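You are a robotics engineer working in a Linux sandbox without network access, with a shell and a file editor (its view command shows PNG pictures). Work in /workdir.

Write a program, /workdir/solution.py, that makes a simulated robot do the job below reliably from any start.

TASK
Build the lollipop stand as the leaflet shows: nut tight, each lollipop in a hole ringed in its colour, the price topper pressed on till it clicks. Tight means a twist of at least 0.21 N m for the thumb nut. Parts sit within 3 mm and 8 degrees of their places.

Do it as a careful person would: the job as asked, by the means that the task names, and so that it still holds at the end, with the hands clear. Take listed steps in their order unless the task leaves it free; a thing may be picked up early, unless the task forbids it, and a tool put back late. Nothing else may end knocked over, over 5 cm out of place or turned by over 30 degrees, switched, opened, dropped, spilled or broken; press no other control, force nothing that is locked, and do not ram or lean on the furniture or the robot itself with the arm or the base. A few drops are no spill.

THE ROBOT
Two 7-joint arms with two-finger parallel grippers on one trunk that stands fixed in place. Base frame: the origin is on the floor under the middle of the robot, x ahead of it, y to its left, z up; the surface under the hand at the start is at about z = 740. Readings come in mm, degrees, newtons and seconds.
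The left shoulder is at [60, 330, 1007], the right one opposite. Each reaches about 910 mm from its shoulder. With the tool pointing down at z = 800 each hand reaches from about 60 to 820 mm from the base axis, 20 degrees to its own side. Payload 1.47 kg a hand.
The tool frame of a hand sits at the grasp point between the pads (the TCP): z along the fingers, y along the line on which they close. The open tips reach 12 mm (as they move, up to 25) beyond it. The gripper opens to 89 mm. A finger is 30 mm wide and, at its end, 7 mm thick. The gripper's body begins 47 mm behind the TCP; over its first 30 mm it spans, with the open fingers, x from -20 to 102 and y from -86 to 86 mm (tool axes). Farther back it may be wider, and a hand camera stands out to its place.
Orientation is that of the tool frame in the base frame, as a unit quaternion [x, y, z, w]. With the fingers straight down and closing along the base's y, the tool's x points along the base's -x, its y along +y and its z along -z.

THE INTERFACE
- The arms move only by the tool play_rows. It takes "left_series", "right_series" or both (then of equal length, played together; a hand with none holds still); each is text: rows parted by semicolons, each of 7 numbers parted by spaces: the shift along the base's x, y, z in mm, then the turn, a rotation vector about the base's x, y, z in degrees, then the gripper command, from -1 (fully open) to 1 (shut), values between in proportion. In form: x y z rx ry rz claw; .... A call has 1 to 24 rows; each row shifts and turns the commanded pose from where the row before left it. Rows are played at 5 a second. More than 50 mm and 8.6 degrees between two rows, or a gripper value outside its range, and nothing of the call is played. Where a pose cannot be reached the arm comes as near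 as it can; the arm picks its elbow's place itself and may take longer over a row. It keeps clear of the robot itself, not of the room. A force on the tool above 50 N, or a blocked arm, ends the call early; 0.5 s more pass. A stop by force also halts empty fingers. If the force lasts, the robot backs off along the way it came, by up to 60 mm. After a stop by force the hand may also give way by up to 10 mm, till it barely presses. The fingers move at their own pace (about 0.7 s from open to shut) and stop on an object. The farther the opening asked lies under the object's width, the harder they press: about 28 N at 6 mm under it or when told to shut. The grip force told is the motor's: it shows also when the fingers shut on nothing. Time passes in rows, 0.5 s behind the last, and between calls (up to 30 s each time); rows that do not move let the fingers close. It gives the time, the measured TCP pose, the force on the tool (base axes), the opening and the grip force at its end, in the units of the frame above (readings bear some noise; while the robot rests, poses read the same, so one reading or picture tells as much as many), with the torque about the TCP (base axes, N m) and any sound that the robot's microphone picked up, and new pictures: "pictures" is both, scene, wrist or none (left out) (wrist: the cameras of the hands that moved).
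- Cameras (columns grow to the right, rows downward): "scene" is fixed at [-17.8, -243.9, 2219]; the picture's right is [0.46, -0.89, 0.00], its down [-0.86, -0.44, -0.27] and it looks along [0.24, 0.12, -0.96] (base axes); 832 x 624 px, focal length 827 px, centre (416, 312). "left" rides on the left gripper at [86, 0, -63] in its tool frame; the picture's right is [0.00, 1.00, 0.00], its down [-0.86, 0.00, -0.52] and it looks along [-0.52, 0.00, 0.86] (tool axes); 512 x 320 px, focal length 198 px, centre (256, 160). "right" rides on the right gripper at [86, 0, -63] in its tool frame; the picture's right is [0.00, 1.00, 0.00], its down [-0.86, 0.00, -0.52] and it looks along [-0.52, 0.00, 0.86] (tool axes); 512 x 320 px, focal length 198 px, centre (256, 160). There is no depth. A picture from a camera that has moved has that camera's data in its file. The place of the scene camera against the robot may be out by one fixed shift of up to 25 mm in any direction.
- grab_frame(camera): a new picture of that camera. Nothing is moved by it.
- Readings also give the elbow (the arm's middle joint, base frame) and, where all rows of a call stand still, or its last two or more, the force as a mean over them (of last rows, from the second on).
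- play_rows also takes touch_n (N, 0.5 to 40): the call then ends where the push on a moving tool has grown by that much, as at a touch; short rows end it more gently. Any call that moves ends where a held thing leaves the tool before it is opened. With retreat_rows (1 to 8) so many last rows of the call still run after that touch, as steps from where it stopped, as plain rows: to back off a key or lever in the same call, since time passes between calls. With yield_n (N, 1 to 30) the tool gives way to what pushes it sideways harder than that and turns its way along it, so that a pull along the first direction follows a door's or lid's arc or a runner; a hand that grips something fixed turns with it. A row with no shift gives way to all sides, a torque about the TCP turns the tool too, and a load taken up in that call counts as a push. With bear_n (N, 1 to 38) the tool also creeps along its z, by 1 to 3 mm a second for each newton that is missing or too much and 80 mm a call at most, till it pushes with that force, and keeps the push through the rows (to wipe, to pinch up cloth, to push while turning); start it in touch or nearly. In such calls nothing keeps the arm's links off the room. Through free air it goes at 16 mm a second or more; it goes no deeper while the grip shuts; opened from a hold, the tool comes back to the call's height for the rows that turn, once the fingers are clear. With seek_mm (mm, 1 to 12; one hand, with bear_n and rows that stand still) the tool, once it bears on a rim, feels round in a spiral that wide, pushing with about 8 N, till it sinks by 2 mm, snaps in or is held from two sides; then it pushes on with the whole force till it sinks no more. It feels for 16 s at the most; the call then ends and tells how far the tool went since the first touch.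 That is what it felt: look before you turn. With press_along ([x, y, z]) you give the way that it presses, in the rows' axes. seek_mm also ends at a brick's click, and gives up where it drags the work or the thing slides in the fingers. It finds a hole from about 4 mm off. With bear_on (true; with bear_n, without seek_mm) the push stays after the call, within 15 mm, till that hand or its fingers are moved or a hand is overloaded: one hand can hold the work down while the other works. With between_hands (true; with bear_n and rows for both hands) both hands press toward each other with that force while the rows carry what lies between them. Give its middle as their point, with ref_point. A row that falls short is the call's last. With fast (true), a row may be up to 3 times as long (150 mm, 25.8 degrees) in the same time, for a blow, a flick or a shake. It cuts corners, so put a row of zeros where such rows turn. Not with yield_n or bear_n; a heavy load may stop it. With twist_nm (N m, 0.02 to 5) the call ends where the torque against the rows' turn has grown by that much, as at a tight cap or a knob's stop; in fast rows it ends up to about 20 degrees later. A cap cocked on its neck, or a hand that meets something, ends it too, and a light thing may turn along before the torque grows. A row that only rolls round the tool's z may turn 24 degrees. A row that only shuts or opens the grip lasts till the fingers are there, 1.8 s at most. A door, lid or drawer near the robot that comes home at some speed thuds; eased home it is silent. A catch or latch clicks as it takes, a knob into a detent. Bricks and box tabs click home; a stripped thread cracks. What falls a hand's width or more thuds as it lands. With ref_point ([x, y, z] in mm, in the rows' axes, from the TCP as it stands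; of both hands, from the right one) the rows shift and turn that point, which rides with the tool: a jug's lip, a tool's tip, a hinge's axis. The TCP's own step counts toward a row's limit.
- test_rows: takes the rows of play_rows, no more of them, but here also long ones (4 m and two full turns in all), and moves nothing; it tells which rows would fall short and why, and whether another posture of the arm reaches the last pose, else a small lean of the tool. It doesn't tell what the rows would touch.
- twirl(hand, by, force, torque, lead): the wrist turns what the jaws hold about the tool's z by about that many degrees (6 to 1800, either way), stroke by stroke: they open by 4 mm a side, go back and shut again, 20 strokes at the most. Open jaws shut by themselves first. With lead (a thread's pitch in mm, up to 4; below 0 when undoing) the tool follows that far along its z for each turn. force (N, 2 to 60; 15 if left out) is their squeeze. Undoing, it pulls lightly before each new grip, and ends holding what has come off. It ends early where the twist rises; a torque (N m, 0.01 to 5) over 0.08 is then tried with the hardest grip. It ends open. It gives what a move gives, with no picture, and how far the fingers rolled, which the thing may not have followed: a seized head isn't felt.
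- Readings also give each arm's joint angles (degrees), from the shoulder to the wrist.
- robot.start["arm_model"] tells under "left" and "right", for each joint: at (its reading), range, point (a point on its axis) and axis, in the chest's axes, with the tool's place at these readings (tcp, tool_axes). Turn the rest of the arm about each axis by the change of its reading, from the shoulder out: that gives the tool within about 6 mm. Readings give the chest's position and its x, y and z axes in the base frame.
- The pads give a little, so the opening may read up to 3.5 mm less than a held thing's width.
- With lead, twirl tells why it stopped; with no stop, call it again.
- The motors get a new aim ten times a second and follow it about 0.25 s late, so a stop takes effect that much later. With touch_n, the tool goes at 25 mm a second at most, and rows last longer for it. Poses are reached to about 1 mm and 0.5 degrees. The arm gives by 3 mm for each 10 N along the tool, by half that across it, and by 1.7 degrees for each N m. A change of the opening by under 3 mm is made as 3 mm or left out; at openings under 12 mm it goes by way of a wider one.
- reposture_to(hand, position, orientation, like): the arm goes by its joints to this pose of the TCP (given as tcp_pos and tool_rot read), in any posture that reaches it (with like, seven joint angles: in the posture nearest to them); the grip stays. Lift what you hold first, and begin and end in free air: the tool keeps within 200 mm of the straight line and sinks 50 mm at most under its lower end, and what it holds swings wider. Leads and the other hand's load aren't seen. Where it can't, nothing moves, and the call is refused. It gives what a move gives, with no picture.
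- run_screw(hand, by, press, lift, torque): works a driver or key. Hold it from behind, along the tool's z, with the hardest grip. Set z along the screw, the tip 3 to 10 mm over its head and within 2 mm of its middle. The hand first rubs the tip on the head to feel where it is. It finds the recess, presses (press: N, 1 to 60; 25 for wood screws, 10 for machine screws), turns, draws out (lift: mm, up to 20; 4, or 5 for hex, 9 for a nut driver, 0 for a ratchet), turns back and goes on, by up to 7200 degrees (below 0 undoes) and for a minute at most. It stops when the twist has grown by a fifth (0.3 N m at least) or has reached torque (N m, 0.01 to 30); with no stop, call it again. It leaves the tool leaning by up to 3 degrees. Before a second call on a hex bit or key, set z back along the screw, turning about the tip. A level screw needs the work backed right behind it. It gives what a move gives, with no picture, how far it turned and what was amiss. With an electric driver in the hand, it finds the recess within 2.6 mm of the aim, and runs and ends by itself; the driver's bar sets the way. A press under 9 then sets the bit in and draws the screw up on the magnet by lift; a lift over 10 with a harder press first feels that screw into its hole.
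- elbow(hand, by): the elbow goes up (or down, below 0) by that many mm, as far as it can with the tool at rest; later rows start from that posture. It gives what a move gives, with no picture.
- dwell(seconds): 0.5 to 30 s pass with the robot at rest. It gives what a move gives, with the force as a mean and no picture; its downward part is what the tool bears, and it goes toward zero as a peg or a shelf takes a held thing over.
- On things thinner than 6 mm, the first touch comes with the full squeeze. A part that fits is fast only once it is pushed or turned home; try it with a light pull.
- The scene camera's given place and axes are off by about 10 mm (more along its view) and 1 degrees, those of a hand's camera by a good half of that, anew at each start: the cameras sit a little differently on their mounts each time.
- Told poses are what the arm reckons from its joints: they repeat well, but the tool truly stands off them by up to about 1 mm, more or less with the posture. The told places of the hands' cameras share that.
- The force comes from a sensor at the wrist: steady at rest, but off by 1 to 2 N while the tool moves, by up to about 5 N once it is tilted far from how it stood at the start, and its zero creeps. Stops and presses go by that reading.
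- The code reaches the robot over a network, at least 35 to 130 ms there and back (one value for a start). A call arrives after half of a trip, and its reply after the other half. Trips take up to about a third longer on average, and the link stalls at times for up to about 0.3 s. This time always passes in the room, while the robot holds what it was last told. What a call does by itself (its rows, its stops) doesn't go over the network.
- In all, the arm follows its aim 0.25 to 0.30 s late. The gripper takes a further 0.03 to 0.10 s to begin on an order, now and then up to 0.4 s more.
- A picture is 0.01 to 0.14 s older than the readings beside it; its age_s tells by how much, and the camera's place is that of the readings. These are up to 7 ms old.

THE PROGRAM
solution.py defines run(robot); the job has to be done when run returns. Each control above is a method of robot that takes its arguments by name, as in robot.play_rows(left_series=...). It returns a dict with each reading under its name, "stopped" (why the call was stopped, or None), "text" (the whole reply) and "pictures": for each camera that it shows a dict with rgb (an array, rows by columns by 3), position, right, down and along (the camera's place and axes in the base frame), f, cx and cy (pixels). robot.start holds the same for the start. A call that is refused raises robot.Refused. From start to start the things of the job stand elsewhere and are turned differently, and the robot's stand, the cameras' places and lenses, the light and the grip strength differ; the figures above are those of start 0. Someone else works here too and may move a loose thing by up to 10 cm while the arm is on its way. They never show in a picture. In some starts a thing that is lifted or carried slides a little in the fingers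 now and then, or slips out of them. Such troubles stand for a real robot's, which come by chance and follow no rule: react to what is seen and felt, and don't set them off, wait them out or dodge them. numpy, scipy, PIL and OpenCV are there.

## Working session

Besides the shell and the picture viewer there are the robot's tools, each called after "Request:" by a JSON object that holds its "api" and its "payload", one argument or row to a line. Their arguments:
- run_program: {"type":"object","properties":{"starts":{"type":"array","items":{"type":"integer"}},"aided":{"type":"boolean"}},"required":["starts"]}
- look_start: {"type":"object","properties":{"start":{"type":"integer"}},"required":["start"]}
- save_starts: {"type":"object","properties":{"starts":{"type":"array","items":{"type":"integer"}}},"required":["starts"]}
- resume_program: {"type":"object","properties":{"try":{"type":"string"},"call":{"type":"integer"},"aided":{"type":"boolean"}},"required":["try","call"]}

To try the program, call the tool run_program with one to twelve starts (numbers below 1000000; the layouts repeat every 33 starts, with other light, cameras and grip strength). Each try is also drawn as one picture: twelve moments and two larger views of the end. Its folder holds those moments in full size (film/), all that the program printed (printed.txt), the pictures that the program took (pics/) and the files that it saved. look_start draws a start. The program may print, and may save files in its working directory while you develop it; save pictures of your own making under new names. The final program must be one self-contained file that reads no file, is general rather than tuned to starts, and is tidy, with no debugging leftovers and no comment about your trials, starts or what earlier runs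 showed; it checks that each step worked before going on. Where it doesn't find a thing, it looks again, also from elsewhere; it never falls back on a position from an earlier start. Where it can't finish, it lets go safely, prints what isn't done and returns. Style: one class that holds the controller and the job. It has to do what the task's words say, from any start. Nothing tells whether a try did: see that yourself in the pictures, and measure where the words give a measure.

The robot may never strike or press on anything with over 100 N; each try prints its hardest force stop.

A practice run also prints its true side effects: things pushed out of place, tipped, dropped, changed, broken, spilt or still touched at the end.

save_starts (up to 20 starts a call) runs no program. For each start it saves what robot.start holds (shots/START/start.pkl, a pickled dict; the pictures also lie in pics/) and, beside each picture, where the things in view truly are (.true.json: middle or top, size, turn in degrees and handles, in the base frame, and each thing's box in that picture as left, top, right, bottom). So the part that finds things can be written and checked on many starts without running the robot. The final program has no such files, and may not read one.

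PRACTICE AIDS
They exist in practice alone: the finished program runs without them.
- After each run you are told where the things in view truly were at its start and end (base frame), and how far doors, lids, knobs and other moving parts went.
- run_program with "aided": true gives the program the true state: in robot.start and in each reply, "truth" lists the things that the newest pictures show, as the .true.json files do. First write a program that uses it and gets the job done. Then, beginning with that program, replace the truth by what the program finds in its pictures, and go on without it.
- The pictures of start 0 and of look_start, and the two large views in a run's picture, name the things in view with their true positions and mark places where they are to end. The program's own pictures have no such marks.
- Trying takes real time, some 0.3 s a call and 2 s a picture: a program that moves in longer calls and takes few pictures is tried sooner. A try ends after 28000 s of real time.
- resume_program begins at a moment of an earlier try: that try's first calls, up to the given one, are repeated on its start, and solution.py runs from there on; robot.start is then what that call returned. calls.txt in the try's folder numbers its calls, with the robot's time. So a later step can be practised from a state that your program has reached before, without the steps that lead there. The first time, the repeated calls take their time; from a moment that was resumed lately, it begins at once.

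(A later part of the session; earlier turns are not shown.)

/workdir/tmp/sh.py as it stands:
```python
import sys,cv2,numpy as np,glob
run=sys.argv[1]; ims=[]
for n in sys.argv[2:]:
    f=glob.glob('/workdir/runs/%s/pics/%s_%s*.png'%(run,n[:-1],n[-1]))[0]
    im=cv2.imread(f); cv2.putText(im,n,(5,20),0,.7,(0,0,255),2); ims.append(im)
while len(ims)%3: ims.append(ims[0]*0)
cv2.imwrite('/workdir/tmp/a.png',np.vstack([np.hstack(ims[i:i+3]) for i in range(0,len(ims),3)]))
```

View /workdir/tmp/a.png

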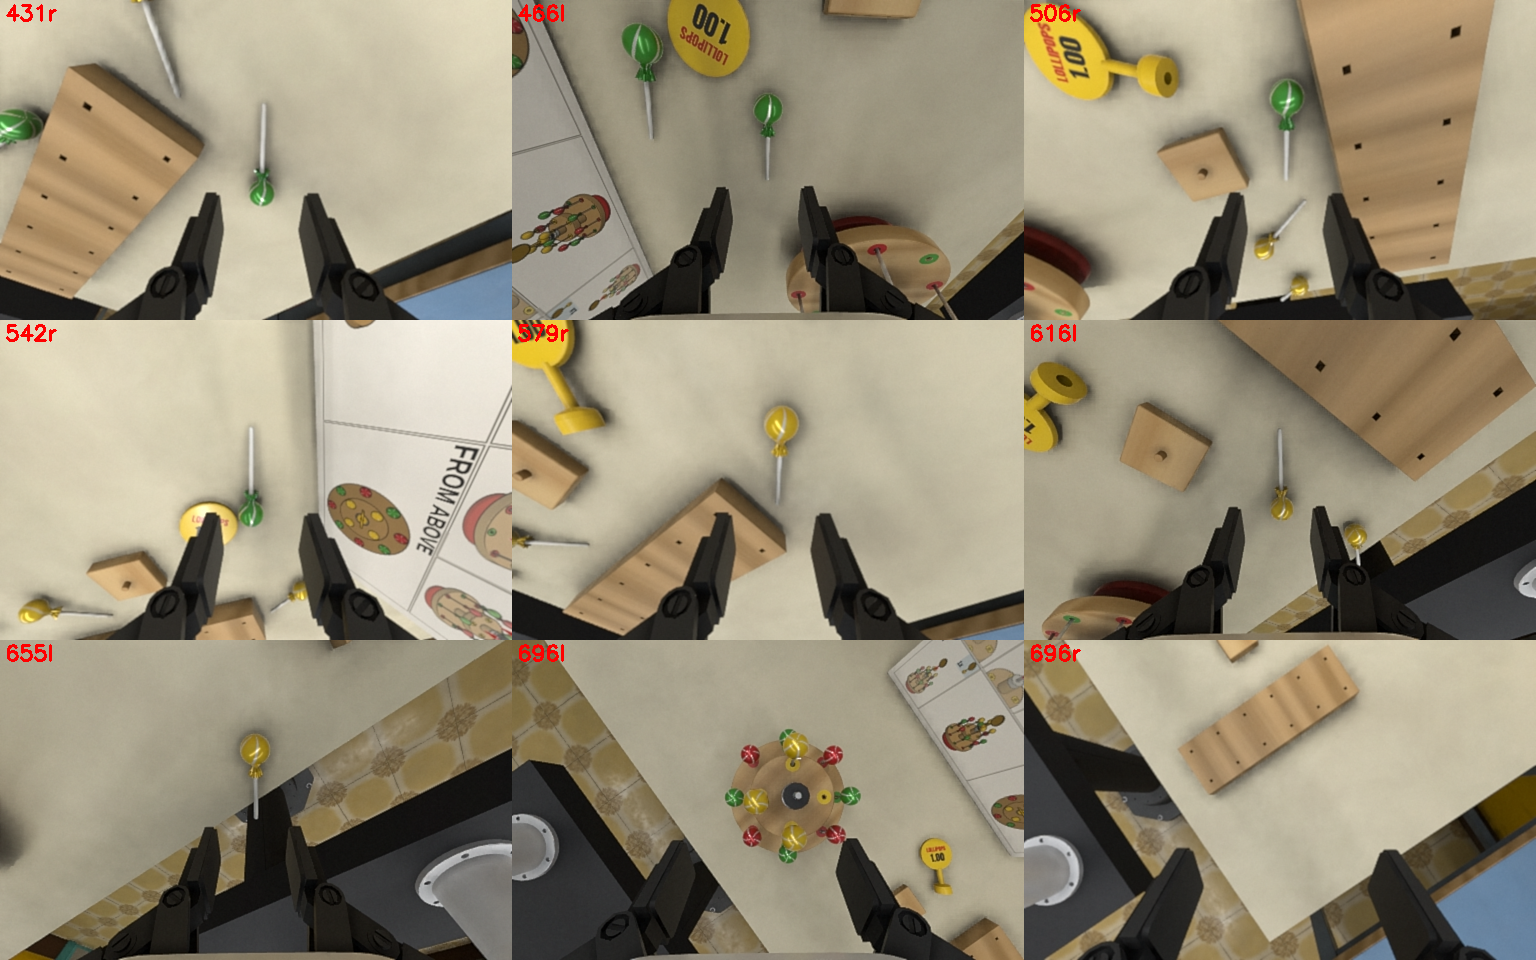

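```bash
cd /workdir; python tmp/sh.py 038_start128 003l 003r 004l 004r 005l 005r 007l 007r 008l 008r 010l 010r; ls shots | tr '\n' ' '
```

```text
0 1 10 11 12 13 14 15 16 17 18 19 2 20 21 22 23 24 25 26 27 28 29 3 30 31 32 33 34 35 36 4 5 6 7 8 9 
```

View /workdir/tmp/a.png

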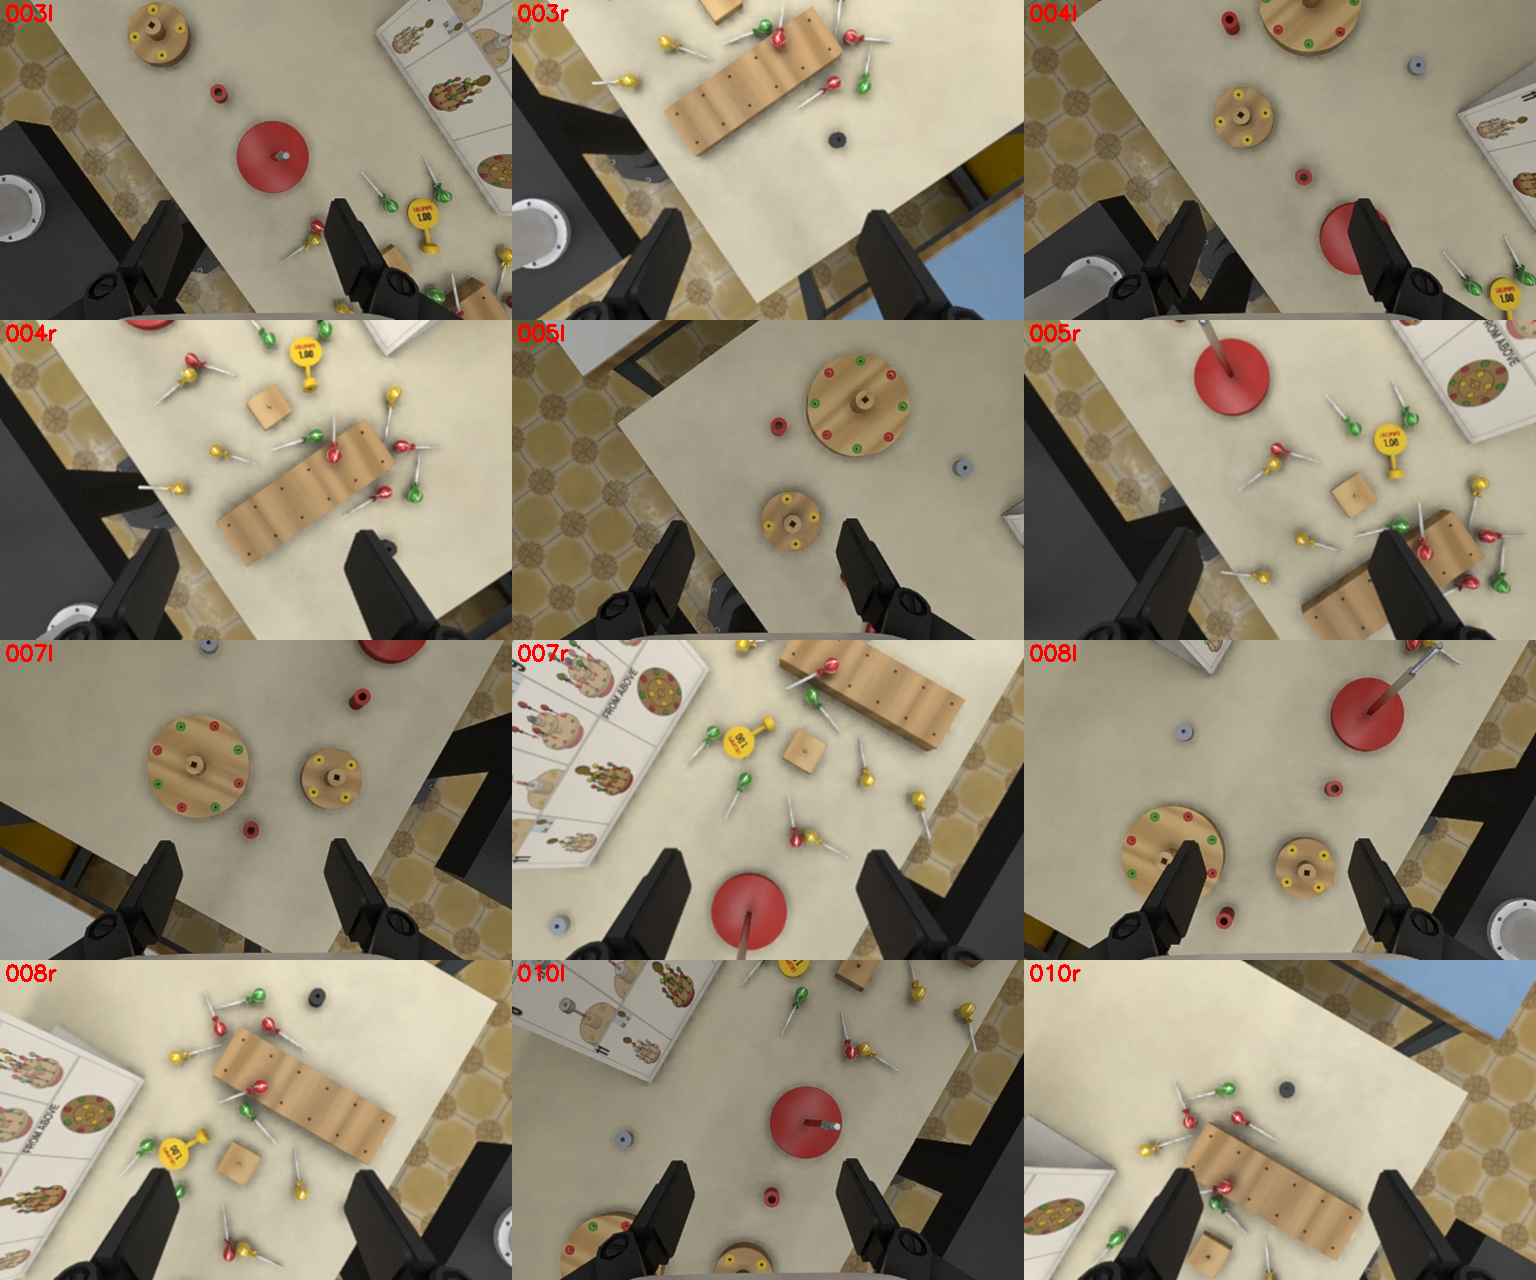

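Request:
{"api": "look_start", "payload": {
  "start": 128
}}

```text
t: 0.0
left_tcp_pos: [430.7, 169.9, 1064.9]
left_tool_rot: [0.0, 1.0, 0.0, 0.0]
left_ft_force: [0.0, 0.0, 0.0]
left_moment: [0.0, 0.0, 0.0]
left_finger_gap: 88.7
left_gripper_force: 0.1
left_joint angles: [39.4, -15.2, -14.0, 116.1, -3.7, 78.7, -153.3]
left_elbow: [47.0, 357.2, 1302.9]
right_tcp_pos: [427.5, -179.0, 1036.3]
right_tool_rot: [0.0, 1.0, 0.0, 0.001]
right_ft_force: [0.0, 0.0, 0.0]
right_moment: [0.0, 0.0, 0.0]
right_finger_gap: 88.7
right_gripper_force: 0.2
right_joint angles: [81.8, -26.5, -49.1, 121.1, -20.2, 77.7, -139.6]
right_elbow: [85.1, -434.9, 1285.1]
chest position: [-0.0, 0.2, 1007.0]
chest axes: [[1.0, -0.0002, 0.0], [0.0002, 1.0, 0.0], [0.0, 0.0, 1.0]]
pictures: runs/039_start128/pics/000_scene.png, runs/039_start128/pics/000_right.png, runs/039_start128/pics/000_left.png
```

```bash
cd /workdir; python tmp/sh.py 038_start128 018l 021l 025l 028l 032l 045l 058l 062l 071l 085l 088l 097l 107l 109l 117l
```

```text
(no output)
```

View /workdir/tmp/a.png

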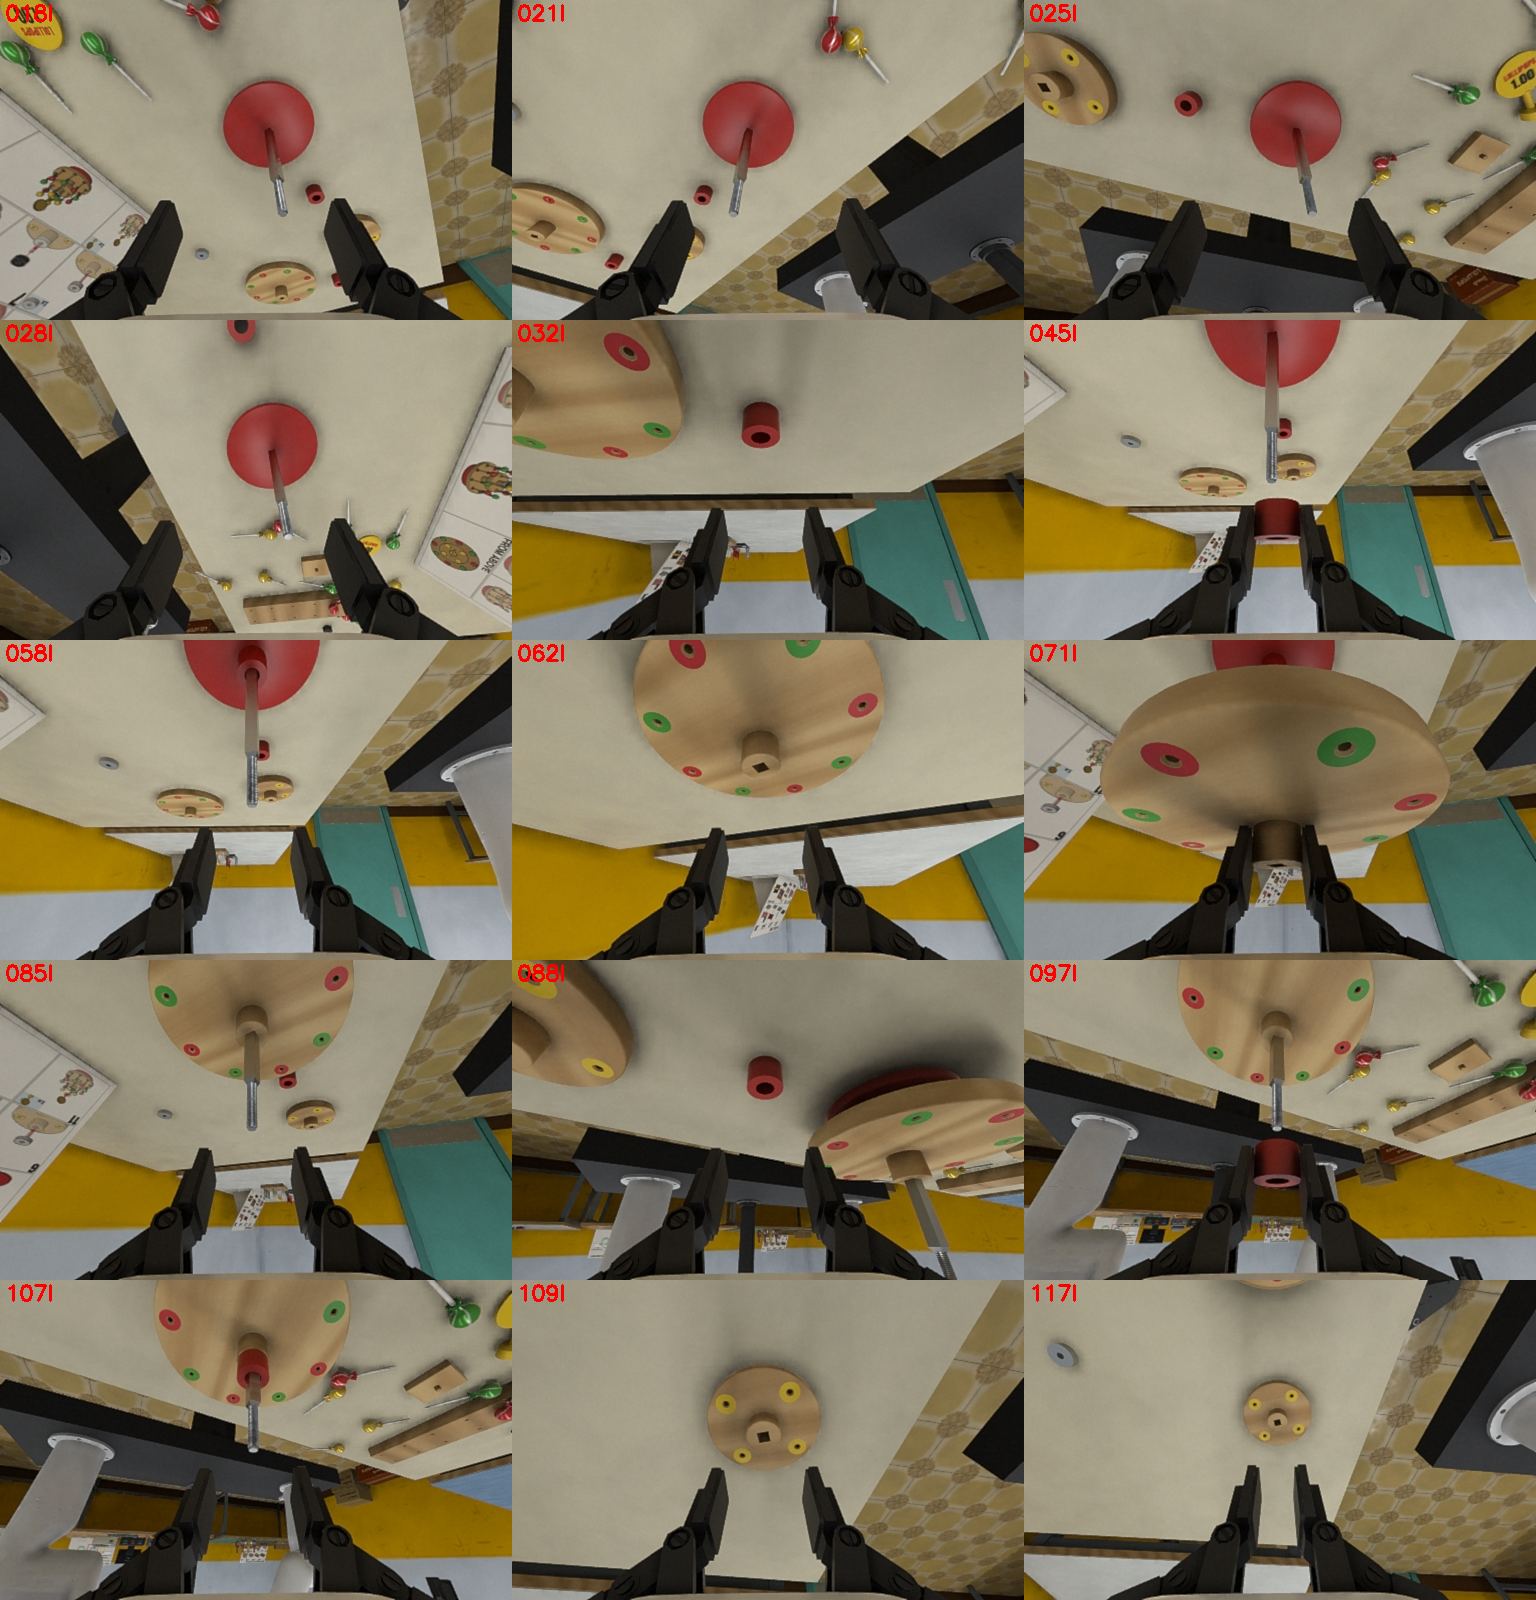

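```bash
cd /workdir; python tmp/sh.py 038_start128 151r 213r 243l 255r 276r 316r 332r 333r 335r 336r 337r 338r 355l 392r 417l; grep -n "" runs/038_start128/calls.txt | sed -n 310,335p
```

```text
310:310 757.9 s play_rows
311:311 758.8 s elbow
312:312 759.0 s test_rows
313:313 762.4 s play_rows
314:314 763.7 s play_rows
315:315 764.5 s play_rows
316:316 766.5 s play_rows
317:317 767.8 s play_rows
318:318 768.9 s play_rows
319:319 770.9 s play_rows
320:320 772.7 s elbow
321:321 772.9 s test_rows
322:322 773.0 s test_rows
323:323 778.5 s play_rows
324:324 779.5 s play_rows
325:325 779.6 s test_rows
326:326 783.5 s play_rows
327:327 785.4 s play_rows
328:328 786.3 s play_rows
329:329 788.5 s play_rows
330:330 789.8 s play_rows
331:331 790.8 s play_rows
332:332 792.2 s play_rows
333:333 792.4 s test_rows
334:334 795.8 s play_rows
335:335 796.4 s test_rows
```

View /workdir/tmp/a.png

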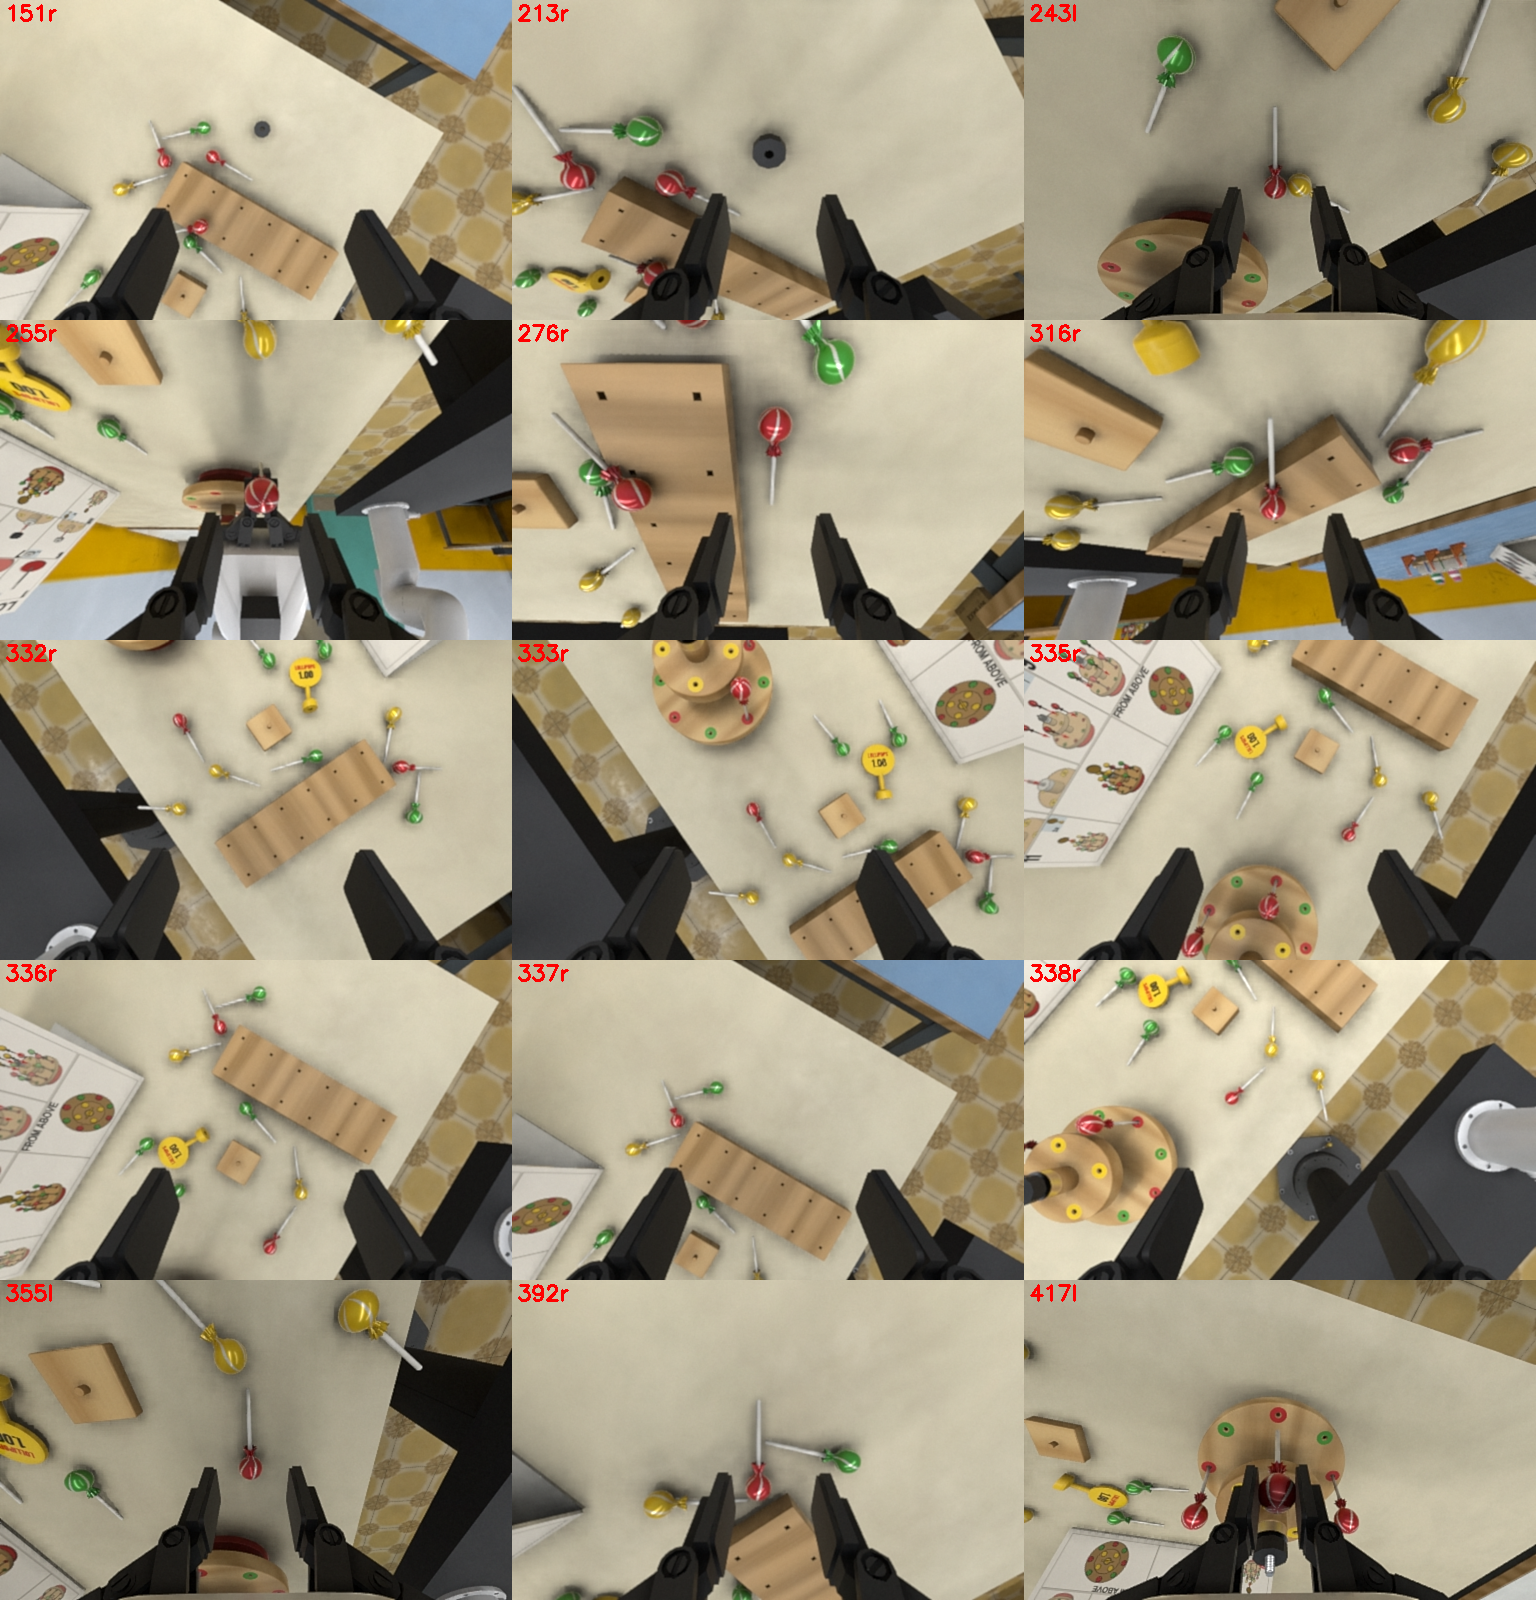

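```bash
cd /workdir; python tmp/sh.py 038_start128 243l 255l 255r 265r 266r 274r 287l 287r 301l 331l 331r 333l; sed -n 240,260p runs/038_start128/calls.txt; ls runs/038_start128/film
```

```text
240 608.7 s play_rows
241 610.8 s play_rows
242 612.0 s play_rows
243 613.0 s play_rows
244 614.3 s play_rows
245 614.9 s test_rows
246 618.1 s play_rows
247 618.3 s test_rows
248 622.6 s play_rows
249 624.4 s play_rows
250 625.3 s play_rows
251 627.5 s play_rows
252 628.8 s play_rows
253 629.8 s play_rows
254 631.1 s play_rows
255 631.2 s test_rows
256 635.3 s play_rows
257 636.2 s elbow
258 636.4 s test_rows
259 636.6 s test_rows
260 636.7 s test_rows
00_0s.png
01_51s.png
02_93s.png
03_166s.png
04_243s.png
05_347s.png
06_598s.png
07_822s.png
08_1072s.png
09_1321s.png
10_1545s.png
11_1759s.png
```

View /workdir/tmp/a.png

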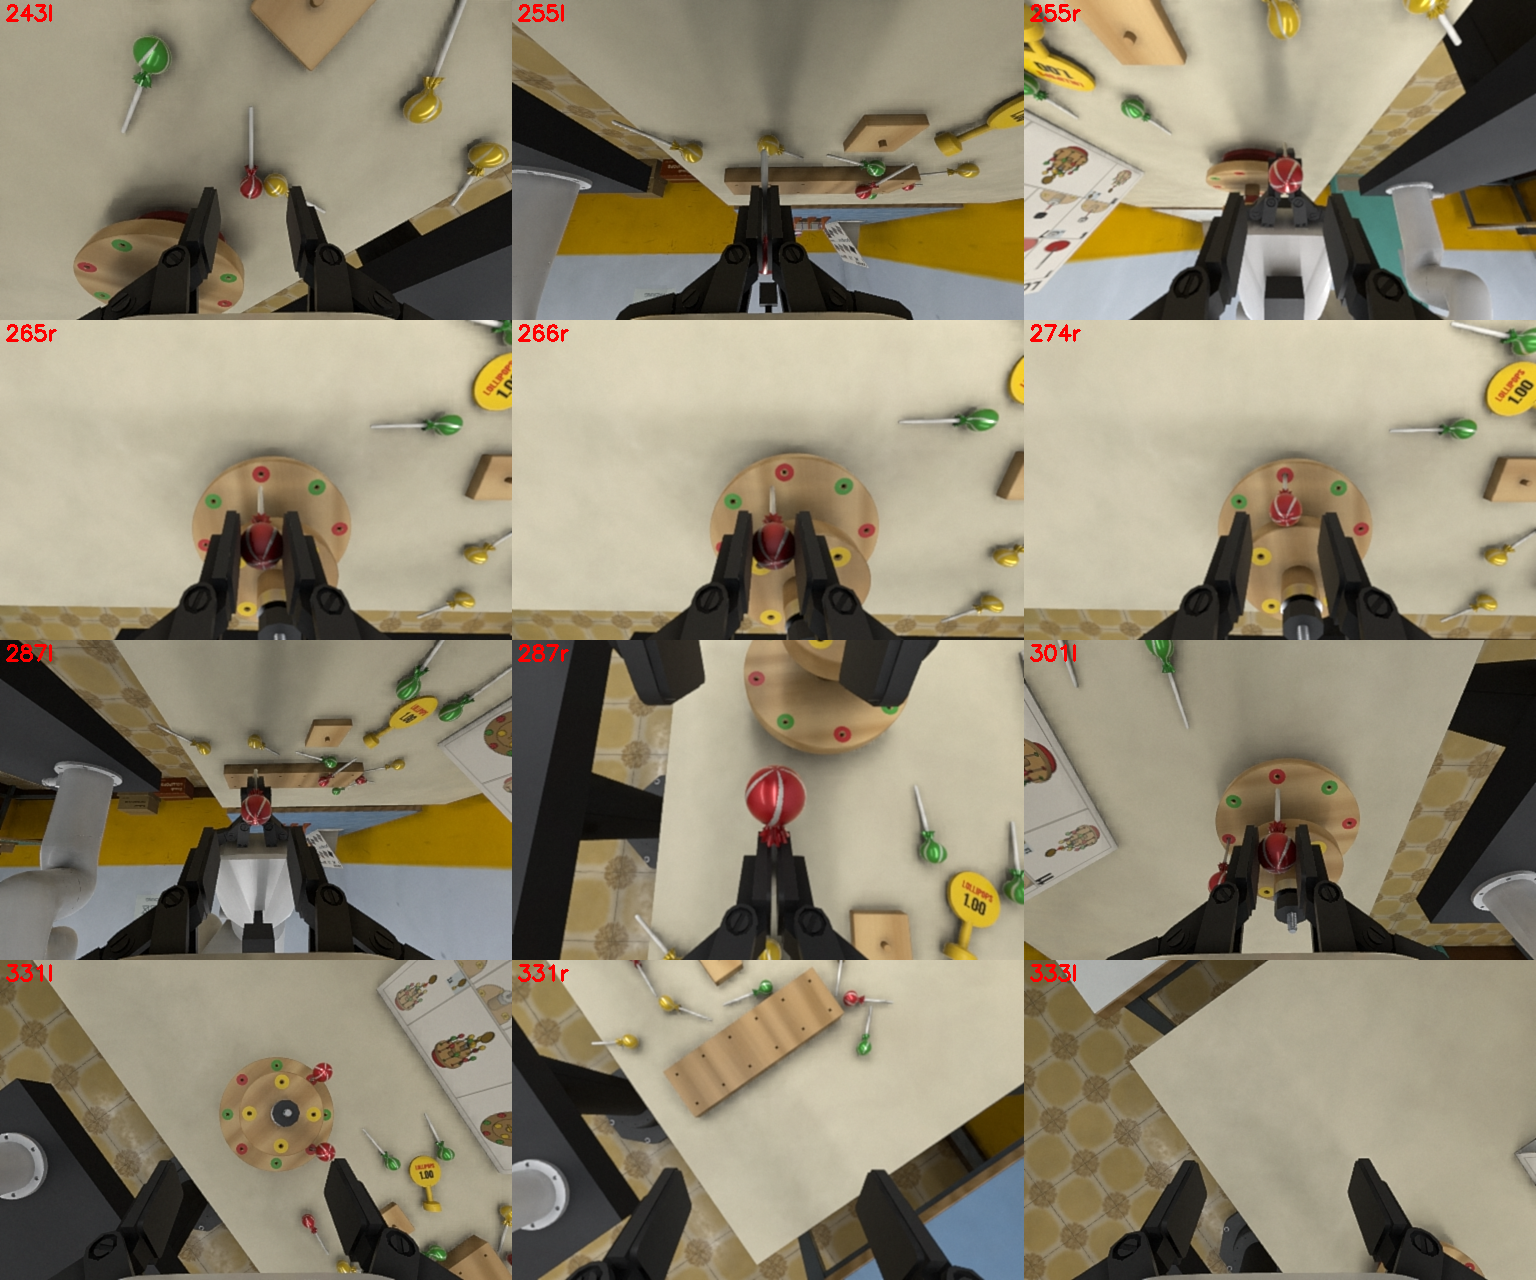

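```bash
cd /workdir; cat runs/038_start128/pics/243_left.json; echo; cat runs/038_start128/pics/255_left.json; echo; sed -n 244,275p runs/038_start128/calls.txt; cat src/m_motion.py
```

```text
{"position": [594.3, -134.6, 904.1], "right": [-0.7606, -0.6492, -0.0043], "down": [-0.556, 0.648, 0.5205], "along": [-0.3352, 0.3983, -0.8538], "f": 197.5, "cx": 256.0, "cy": 160.0, "age_s": 0.12}
{"position": [457.9, -1.4, 846.4], "right": [1.0, -0.0048, -0.0025], "down": [0.0005, -0.3824, 0.924], "along": [-0.0054, -0.924, -0.3824], "f": 197.5, "cx": 256.0, "cy": 160.0, "age_s": 0.117}
244 614.3 s play_rows
245 614.9 s test_rows
246 618.1 s play_rows
247 618.3 s test_rows
248 622.6 s play_rows
249 624.4 s play_rows
250 625.3 s play_rows
251 627.5 s play_rows
252 628.8 s play_rows
253 629.8 s play_rows
254 631.1 s play_rows
255 631.2 s test_rows
256 635.3 s play_rows
257 636.2 s elbow
258 636.4 s test_rows
259 636.6 s test_rows
260 636.7 s test_rows
261 642.2 s play_rows
262 643.5 s play_rows
263 644.9 s play_rows
264 645.8 s play_rows
265 646.8 s play_rows
266 647.9 s play_rows
267 648.9 s play_rows
268 651.8 s play_rows
269 652.9 s play_rows
270 654.4 s play_rows
271 658.1 s elbow
272 658.7 s test_rows
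273 658.9 s test_rows
274 663.1 s play_rows
275 663.3 s test_rows


# ------------------------------------------------------------- the builder

# The parts in the leaflet's order, each with its seat's height over the table and the tool's leans that clear the post.
COLUMN = (("spacer", 16, (35, 39)), ("large tier", 38, (30, 34)), ("spacer", 80, (27, 31)),
          ("small tier", 102, (0, -12, 12)), ("collar", 140, (0, -10, 10)), ("nut", 149, (0,)))
TAPER = (110, 137)
PITCH, TIGHT = 1.25, 0.3
PATIENCE = 7
GAUGES = ("foot", "large tier", "small tier")
# Passes over the table: x, the cameras' yaw, and the left hand's y at each stop; the right hand keeps 600 from it.
SURVEYS = (((470, 235, (100, 290, 480)), (570, 120, (560, 370, 180))),
           ((340, 130, (520, 340, 160)), (450, 200, (60, 240, 420))),
           ((380, 180, (110, 330, 550)), (600, 170, (460, 290, 120))))


class Setback(Exception):
    """A step has failed in a way that a fresh look may mend."""


# Pictures that give a fit or a plan nothing to work with count as a setback too.
TROUBLES = (Setback, ValueError, IndexError, cv2.error)


class StandBuilder:
    """The controller of both arms, and the job."""

    def __init__(self, robot):
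        self.robot = robot
        self.state = dict(robot.start)
        chest, chest_axes = np.array(self.state["chest position"]), np.array(self.state["chest axes"])
        self.arms = {h: arm_from_model(robot.start["arm_model"][h], chest, chest_axes) for h in HANDS}
        self.aim = {h: self.pose(h) for h in HANDS}
        self.gap = dict.fromkeys(HANDS, FULL_GAP)
        self.held = dict.fromkeys(HANDS)
        self.mounts = {h: np.zeros(6) for h in HANDS}
        self.balance = {}
        self.references = []
        self.loose = []
        self.stack = []
        self.planted = set()
        self.vacated = []
        self.sighted = set()
        self.sounds = ""
        self.tight = False

    # ------------------------------------------------------------ controller

    def pose(self, hand):
        return np.array(self.state[f"{hand}_tcp_pos"]), Rotation.from_quat(self.state[f"{hand}_tool_rot"]).as_matrix()

    def opening(self, hand):
        return self.state[f"{hand}_finger_gap"]

    def joints(self, hand):
        return np.array(self.state[f"{hand}_joint angles"])

    def call(self, control, **options):
        try:
            reply = getattr(self.robot, control)(**options)
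        except self.robot.Refused as refusal:
            raise Setback(f"{control} was refused ({refusal})") from refusal
        self.state.update(reply)
        self.sounds += "".join(line for line in reply["text"].split("\n") if line.startswith("heard"))
        return reply

    def steps(self, hand, path, step, sweep):
        """Cuts a path of poses into steps of at most step mm and sweep degrees; gives the pose after each."""
        poses = [self.aim[hand]]
        for place, rot in path:
            start, start_rot = poses[-1]
            spin = rotvec(rot @ start_rot.T)
            count = max(1, int(np.ceil(max(norm(place - start) / step, norm(spin) / sweep))))
            poses += [(start + s * (place - start), turn(s * spin) @ start_rot) for s in np.arange(1, count + 1) / count]
        return poses[1:]

    def rows(self, hand, poses):
        claw = 1 - 2 * self.gap[hand] / FULL_GAP
        rows = [np.r_[b[0] - a[0], rotvec(b[1] @ a[1].T), claw] for a, b in zip([self.aim[hand], *poses], poses)]
        return "; ".join(" ".join(f"{value:.4f}" for value in row) for row in rows)

    def play(self, paths, step=48.0, sweep=8.4, rest=0, look=False, **options):
        """Plays a path of poses for each hand named. Gives why it was stopped, if it was."""
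        series = {h: self.steps(h, path, step, sweep) for h, path in paths.items()}
        length = max(len(poses) for poses in series.values()) + max(rest, look)
        for first in range(0, length, 24):
            part = {h: (poses + poses[-1:] * length)[first:min(first + 24, length)] for h, poses in series.items()}
            texts = {f"{h}_series": self.rows(h, poses) for h, poses in part.items()}
            pictures = "wrist" if look and first + 24 >= length else "none"
            stopped = self.call("play_rows", pictures=pictures, **texts, **options)["stopped"]
            for hand, poses in part.items():
                self.aim[hand] = self.commanded(hand, poses, stopped, options)
            if stopped or any(norm(self.aim[h][0] - poses[-1][0]) > 1 for h, poses in part.items()):
                break
        return stopped

    def commanded(self, hand, poses, stopped, options):
        """The pose that the next rows will start from."""
        place, rot = self.pose(hand)
        if "bear_n" in options or stopped and "on the row's line" not in stopped:
            return place, rot
        if stopped:
            start, way = self.aim[hand][0], unit(poses[-1][0] - self.aim[hand][0])
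            return start + way * ((place - start) @ way), min(poses, key=lambda pose: norm(pose[0] - place))[1]
        return (place, rot) if "out of reach" in self.state["text"] or not self.stands_at(hand, poses[-1]) else poses[-1]

    def stands_at(self, hand, pose):
        place, rot = self.pose(hand)
        return norm(place - pose[0]) < 6 and norm(rotvec(rot @ pose[1].T)) < 4

    def move(self, hand, pose=None, **options):
        """Moves a hand in a straight line."""
        return self.play({hand: [pose or self.aim[hand]]}, **options)

    def shift(self, hand, by, **options):
        return self.move(hand, (self.aim[hand][0] + by, self.aim[hand][1]), **options)

    def grip(self, hand, gap, **options):
        """Drives the fingers to an opening, and waits for them."""
        self.gap[hand] = float(np.clip(gap, 0, FULL_GAP))
        self.move(hand, **options)

    def settle(self, hand, pose, point=0 * UP):
        """Moves a hand to a pose, and corrects it till a point of the tool truly stands plumb with its place."""
        self.move(hand, pose, step=12, rest=1)
        for _ in range(2):
            error = (compose(pose, (point, np.eye(3)))[0] - compose(self.pose(hand), (point, np.eye(3)))[0]) * vec(1, 1, 0)
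            if norm(error) < 0.7:
                break
            self.shift(hand, 0.65 * error, rest=1)

    def route(self, hand, pose, height=0.0, insets=(0, 0), bulge=0.0):
        """A path to a pose that turns the wrist the way round which its joints allow.

        It keeps to a height but for a share of its length at each end, and bulges toward the robot."""
        (start, start_rot), (place, rot) = self.aim[hand], pose
        arm = self.arms[hand]
        between = forward(arm, np.radians(np.linspace(self.joints(hand), postures(arm, place, rot)[0][0], 12)))[1]
        yaws = np.unwrap([split_rotation(r)[1] for r in [start_rot, *between, rot]], period=360)
        first, last = np.r_[split_rotation(start_rot)[0], yaws[0]], np.r_[split_rotation(rot)[0], yaws[-1]]
        count = int(np.ceil(max((norm(place - start) + 2 * bulge) / 45, norm(last - first) / 8, 1 + 3 * any(insets))))
        path = []
        for s in np.linspace(0, 1, count + 1):
            point, angles = start + s * (place - start) - bulge * np.sin(np.pi * s) * EX, first + s * (last - first)
            point[2] += max(height - point[2], 0) * min([1] + [way / inset for way, inset in zip((s, 1 - s), insets) if inset])
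            path.append((point, turn(angles[:3]) @ tool_axes(angles[3])))
        return path[int(path[0][0][2] < start[2] + 0.5):] + [pose] * int(path[-1][0][2] > place[2] + 0.5)

    def room_at(self, hand, poses, solid, tree):
        """The room that a hand and its load have at each of some poses."""
        gaps = {self.gap[hand], self.opening(hand)} if self.held[hand] is None else {self.opening(hand)}
        room = np.array([min(clearance(pose, gap, solid) for gap in gaps) for pose in poses])
        if self.held[hand] is not None:
            load = solid_of([self.held[hand]])
            load = load[::len(load) // 150 + 1]
            for k, pose in enumerate(poses):
                body = placed(load, *pose)
                away, nearest = tree.query(body[:, :3])
                room[k] = min(room[k], (np.minimum(away - solid[nearest, 3], body[:, 2] - TABLE) - body[:, 3]).min())
        return room

    def in_reach(self, hand, path):
        """Asks the robot whether an arm can follow a path from where it stands."""
        poses = self.steps(hand, path, 48, 8.4)
        poses = [poses[k] for k in np.unique(np.linspace(0, len(poses) - 1, 24).round().astype(int))]
        return "fall short" not in self.call("test_rows", **{f"{hand}_series": self.rows(hand, poses)})["text"]

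    def free_way(self, hand, pose, onward=()):
        """The lowest path to a pose that is free and in reach, or None. The arm must have room for onward poses too."""
        arm, now, other = self.arms[hand], self.joints(hand), OTHER[hand]
        solid = np.r_[self.solid(), gripper_solid(self.pose(other), self.opening(other)),
                      solid_of([self.carried(other)] if self.held[other] is not None else [])]
        tree = cKDTree(solid[:, :3])
        wanted = min(19, *self.room_at(hand, [self.aim[hand], pose], solid, tree), *arm_clearance(arm, [now], solid)) - 1
        low = min(self.aim[hand][0][2], pose[0][2])
        ways = [()] + [(height, insets, bulge) for bulge in (0, 110) for height in range(880, 1200, 55) if height > low
                       for insets in ((0.3, 0.3), (0, 0), (0, 0.6), (0.6, 0))]
        best, limit = None, np.inf
        for rank, way in enumerate(ways):
            if 0.05 * rank >= limit:
                break
            path = self.route(hand, pose, *way)
            poses = self.steps(hand, path, 24, 9)
            joints = tracked(arm, now, self.steps(hand, [*path, *onward], 24, 9))
            room = min(*self.room_at(hand, poses, solid, tree), *arm_clearance(arm, joints, solid))
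            beyond = np.isinf(postures(arm, *(np.array(part) for part in zip(*poses)))[1])
            cost = 0.05 * rank + 0.3 * beyond.sum() + max(wanted - room, 0) * 0.5
            if cost < limit and room > min(wanted, 3) and self.in_reach(hand, path):
                best, limit = path, cost
        return best

    def travel(self, hand, pose, *onward, **options):
        """Takes a hand to a pose through free air; where its arm cannot get there from here, by way of its parking place."""
        for detour in (self.swivel(hand) > 90 and self.held[hand] is None, True):
            if detour:
                self.park(hand)
            self.raise_elbow(hand)
            path = self.free_way(hand, pose, onward)
            if path is not None:
                stopped = self.play({hand: path}, **options)
                self.check_load(hand)
                if stopped:
                    raise self.mishap(hand, pose, f"the {hand} hand met something on its way")
                if self.stands_at(hand, pose):
                    return
        raise self.mishap(hand, pose, f"the {hand} hand finds no way to where it is needed")

    def swivel(self, hand):
        return abs(self.joints(hand)[2])

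    def raise_elbow(self, hand):
        """Brings up an elbow that has sunk to the side."""
        if 30 < self.swivel(hand) <= 90:
            self.call("elbow", hand=hand, by=300)

    def mishap(self, hand, pose, what):
        """A setback at a pose, which later plans are to shun."""
        self.arms[hand].mishaps.append(pose)
        return Setback(what)

    def park(self, hand):
        """Takes a hand out of the other's way, and straightens its arm's posture."""
        pose = vec(310, 560 * SIDE[hand], 1040), tool_axes(180 + 35 * SIDE[hand])
        if norm(self.aim[hand][0] - pose[0]) > 10:
            self.raise_elbow(hand)
            path = self.free_way(hand, pose)
            if path is not None:
                self.play({hand: path})
            if not self.stands_at(hand, pose):
                inward = (self.arms[hand].points[0] - self.aim[hand][0]) * vec(1, 1, 0)
                self.shift(hand, max(1120 - self.aim[hand][0][2], 0) * UP + unit(inward) * max(norm(inward) - 480, 0))
        self.raise_elbow(hand)
        if self.swivel(hand) > 45 or not self.stands_at(hand, pose):
            self.repose(hand, pose)
        self.check_load(hand)

    def repose(self, hand, pose):
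        """Takes an arm by its joints, from high in the air, to a pose with the elbow up."""
        if self.pose(hand)[0][2] < 1030:
            raise Setback(f"the {hand} hand is stuck low over the table")
        try:
            self.call("reposture_to", hand=hand, position=pose[0].tolist(), like=postures(self.arms[hand], *pose)[0][0].tolist(),
                      orientation=Rotation.from_matrix(pose[1]).as_quat().tolist())
        except Setback:
            if not self.stands_at(hand, pose):
                raise
        self.aim[hand] = self.pose(hand)
```

```bash
cd /workdir; cat > solution.py <<'E'
def run(robot):
    print(robot.start["text"][:1500] if "text" in robot.start else "")
    for k in range(2):
        for cam in ("left", "scene"):
            r = robot.grab_frame(camera=cam)
            for t in r.get("truth", []):
                if "lolli" in str(t): print(cam, t)
        robot.dwell(seconds=2)
E
```

```text
(no output)
```

Request:
{"api": "resume_program", "payload": {
  "try": "038_start128",
  "call": 251,
  "aided": true
}}

```text
start 128: the program ran to its end; ended at 633 s after 6 calls; force stops 0; side effects: lolly cherry is still touched; picture: runs/040_start128/film.png
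truly, at the start (base frame, mm): stand foot middle [521.0, 117.0, 828.0], turned -81.0 degrees; large tier middle [708.0, 526.0, 761.0], turned -173.0 degrees; small tier middle [483.0, 425.0, 759.0], turned 20.0 degrees; spacer middle [566.0, 580.0, 751.0], turned 7.0 degrees; spacer middle [509.0, 271.0, 751.0], turned 171.0 degrees; collar middle [806.0, 314.0, 744.0], turned 105.0 degrees; red lollipop middle [636.0, -289.0, 767.0], turned 2.0 degrees; red lollipop middle [625.0, -418.0, 748.0], turned 89.0 degrees; red lollipop middle [757.0, -389.0, 748.0], turned -125.0 degrees; red lollipop middle [536.0, -62.0, 748.0], turned -140.0 degrees; green lollipop middle [724.0, -431.0, 748.0], turned -47.0 degrees; green lollipop middle [744.0, -93.0, 748.0], turned -14.0 degrees; green lollipop middle [645.0, -50.0, 748.0], turned 2.0 degrees; green lollipop middle [585.0, -259.0, 748.0], turned 72.0 degrees; yellow lollipop middle [748.0, -313.0, 748.0], turned 139.0 degrees; yellow lollipop middle [462.0, -54.0, 748.0], turned 92.0 degrees
truly, at the end (base frame, mm): large tier middle [521.0, 117.0, 799.0], turned -171.0 degrees; small tier middle [521.0, 117.0, 861.0], turned 8.0 degrees; red lollipop middle [636.0, -289.0, 767.0], turned 2.0 degrees; red lollipop middle [460.0, -73.0, 883.0], turned 179.0 degrees; red lollipop middle [757.0, -389.0, 748.0], turned -125.0 degrees; red lollipop middle [597.0, 130.0, 829.0], turned 89.0 degrees; green lollipop middle [724.0, -431.0, 748.0], turned -47.0 degrees; green lollipop middle [744.0, -93.0, 748.0], turned -14.0 degrees; green lollipop middle [645.0, -50.0, 748.0], turned 2.0 degrees; green lollipop middle [585.0, -259.0, 748.0], turned 72.0 degrees; yellow lollipop middle [748.0, -313.0, 748.0],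 turned 139.0 degrees; yellow lollipop middle [480.0, -218.0, 748.0], turned -143.0 degrees; yellow lollipop middle [339.0, -189.0, 746.0], turned 54.0 degrees; price topper middle [680.0, -153.0, 748.0], turned 151.0 degrees; peg block middle [580.0, -180.0, 751.0], turned -90.0 degrees; lollipop holder middle [543.0, -340.0, 753.0], turned -90.0 degrees
tre': [744.0, -93.0, 748.0], 'size': [25.0, 25.0, 95.0], 'yaw': -14.0, 'tilt': 83, 'foot_top_z': [729.0, 767.0]}
left {'name': 'green lollipop', 'centre': [645.0, -50.0, 748.0], 'size': [25.0, 25.0, 95.0], 'yaw': 2.0, 'tilt': 83, 'foot_top_z': [729.0, 767.0]}
left {'name': 'green lollipop', 'centre': [585.0, -259.0, 748.0], 'size': [25.0, 25.0, 95.0], 'yaw': 72.0, 'tilt': 83, 'foot_top_z': [729.0, 767.0]}
left {'name': 'yellow lollipop', 'centre': [748.0, -313.0, 748.0], 'size': [25.0, 25.0, 95.0], 'yaw': 139.0, 'tilt': 83, 'foot_top_z': [729.0, 767.0]}
left {'name': 'yellow lollipop', 'centre': [97.0, -139.0, 54.0], 'size': [25.0, 25.0, 95.0], 'yaw': -2.0, 'tilt': 83, 'foot_top_z': [32.0, 76.0]}
left {'name': 'yellow lollipop', 'centre': [480.0, -218.0, 748.0], 'size': [25.0, 25.0, 95.0], 'yaw': -143.0, 'tilt': 83, 'foot_top_z': [729.0, 767.0]}
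scene {'name': 'red lollipop', 'centre': [636.0, -289.0, 767.0], 'size': [25.0, 25.0, 95.0], 'yaw': 2.0, 'tilt': 70, 'foot_top_z': [736.0, 798.0]}
scene {'name': 'red lollipop', 'centre': [460.0, -73.0, 883.0], 'size': [25.0, 25.0, 95.0], 'yaw': 179.0, 'tilt': 41, 'foot_top_z': [839.0, 927.0]}
scene {'name': 'red lollipop', 'centre': [757.0, -389.0, 748.0], 'size': [25.0, 25.0, 95.0], 'yaw': -125.0, 'tilt': 83, 'foot_top_z': [729.0, 767.0]}
scene {'name': 'red lollipop', 'centre': [597.0, 130.0, 829.0], 'size': [25.0, 25.0, 95.0], 'yaw': 89.0, 'tilt': 4, 'foot_top_z': [781.0, 878.0]}
scene {'name': 'green lollipop', 'centre': [724.0, -431.0, 748.0], 'size': [25.0, 25.0, 95.0], 'yaw': -47.0, 'tilt': 83, 'foot_top_z': [729.0, 767.0]}
scene {'name': 'green lollipop', 'centre': [744.0, -93.0, 748.0], 'size': [25.0, 25.0, 95.0], 'yaw': -14.0, 'tilt': 83, 'foot_top_z': [729.0, 767.0]}
scene {'name': 'green lollipop', 'centre': [645.0, -50.0, 748.0], 'size': [25.0, 25.0, 95.0], 'yaw': 2.0, 'tilt': 83, 'foot_top_z': [729.0, 767.0]}
scene {'name': 'green lollipop', 'centre': [585.0, -259.0, 748.0], 'size': [25.0, 25.0, 95.0], 'yaw': 72.0, 'tilt': 83, 'foot_top_z': [729.0, 767.0]}
scene {'name': 'yellow lollipop', 'centre': [748.0, -313.0, 748.0], 'size': [25.0, 25.0, 95.0], 'yaw': 139.0, 'tilt': 83, 'foot_top_z': [729.0, 767.0]}
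scene {'name': 'yellow lollipop', 'centre': [97.0, -139.0, 54.0], 'size': [25.0, 25.0, 95.0], 'yaw': -2.0, 'tilt': 83, 'foot_top_z': [32.0, 76.0]}
scene {'name': 'yellow lollipop', 'centre': [480.0, -218.0, 748.0], 'size': [25.0, 25.0, 95.0], 'yaw': -143.0, 'tilt': 83, 'foot_top_z': [729.0, 767.0]}
```

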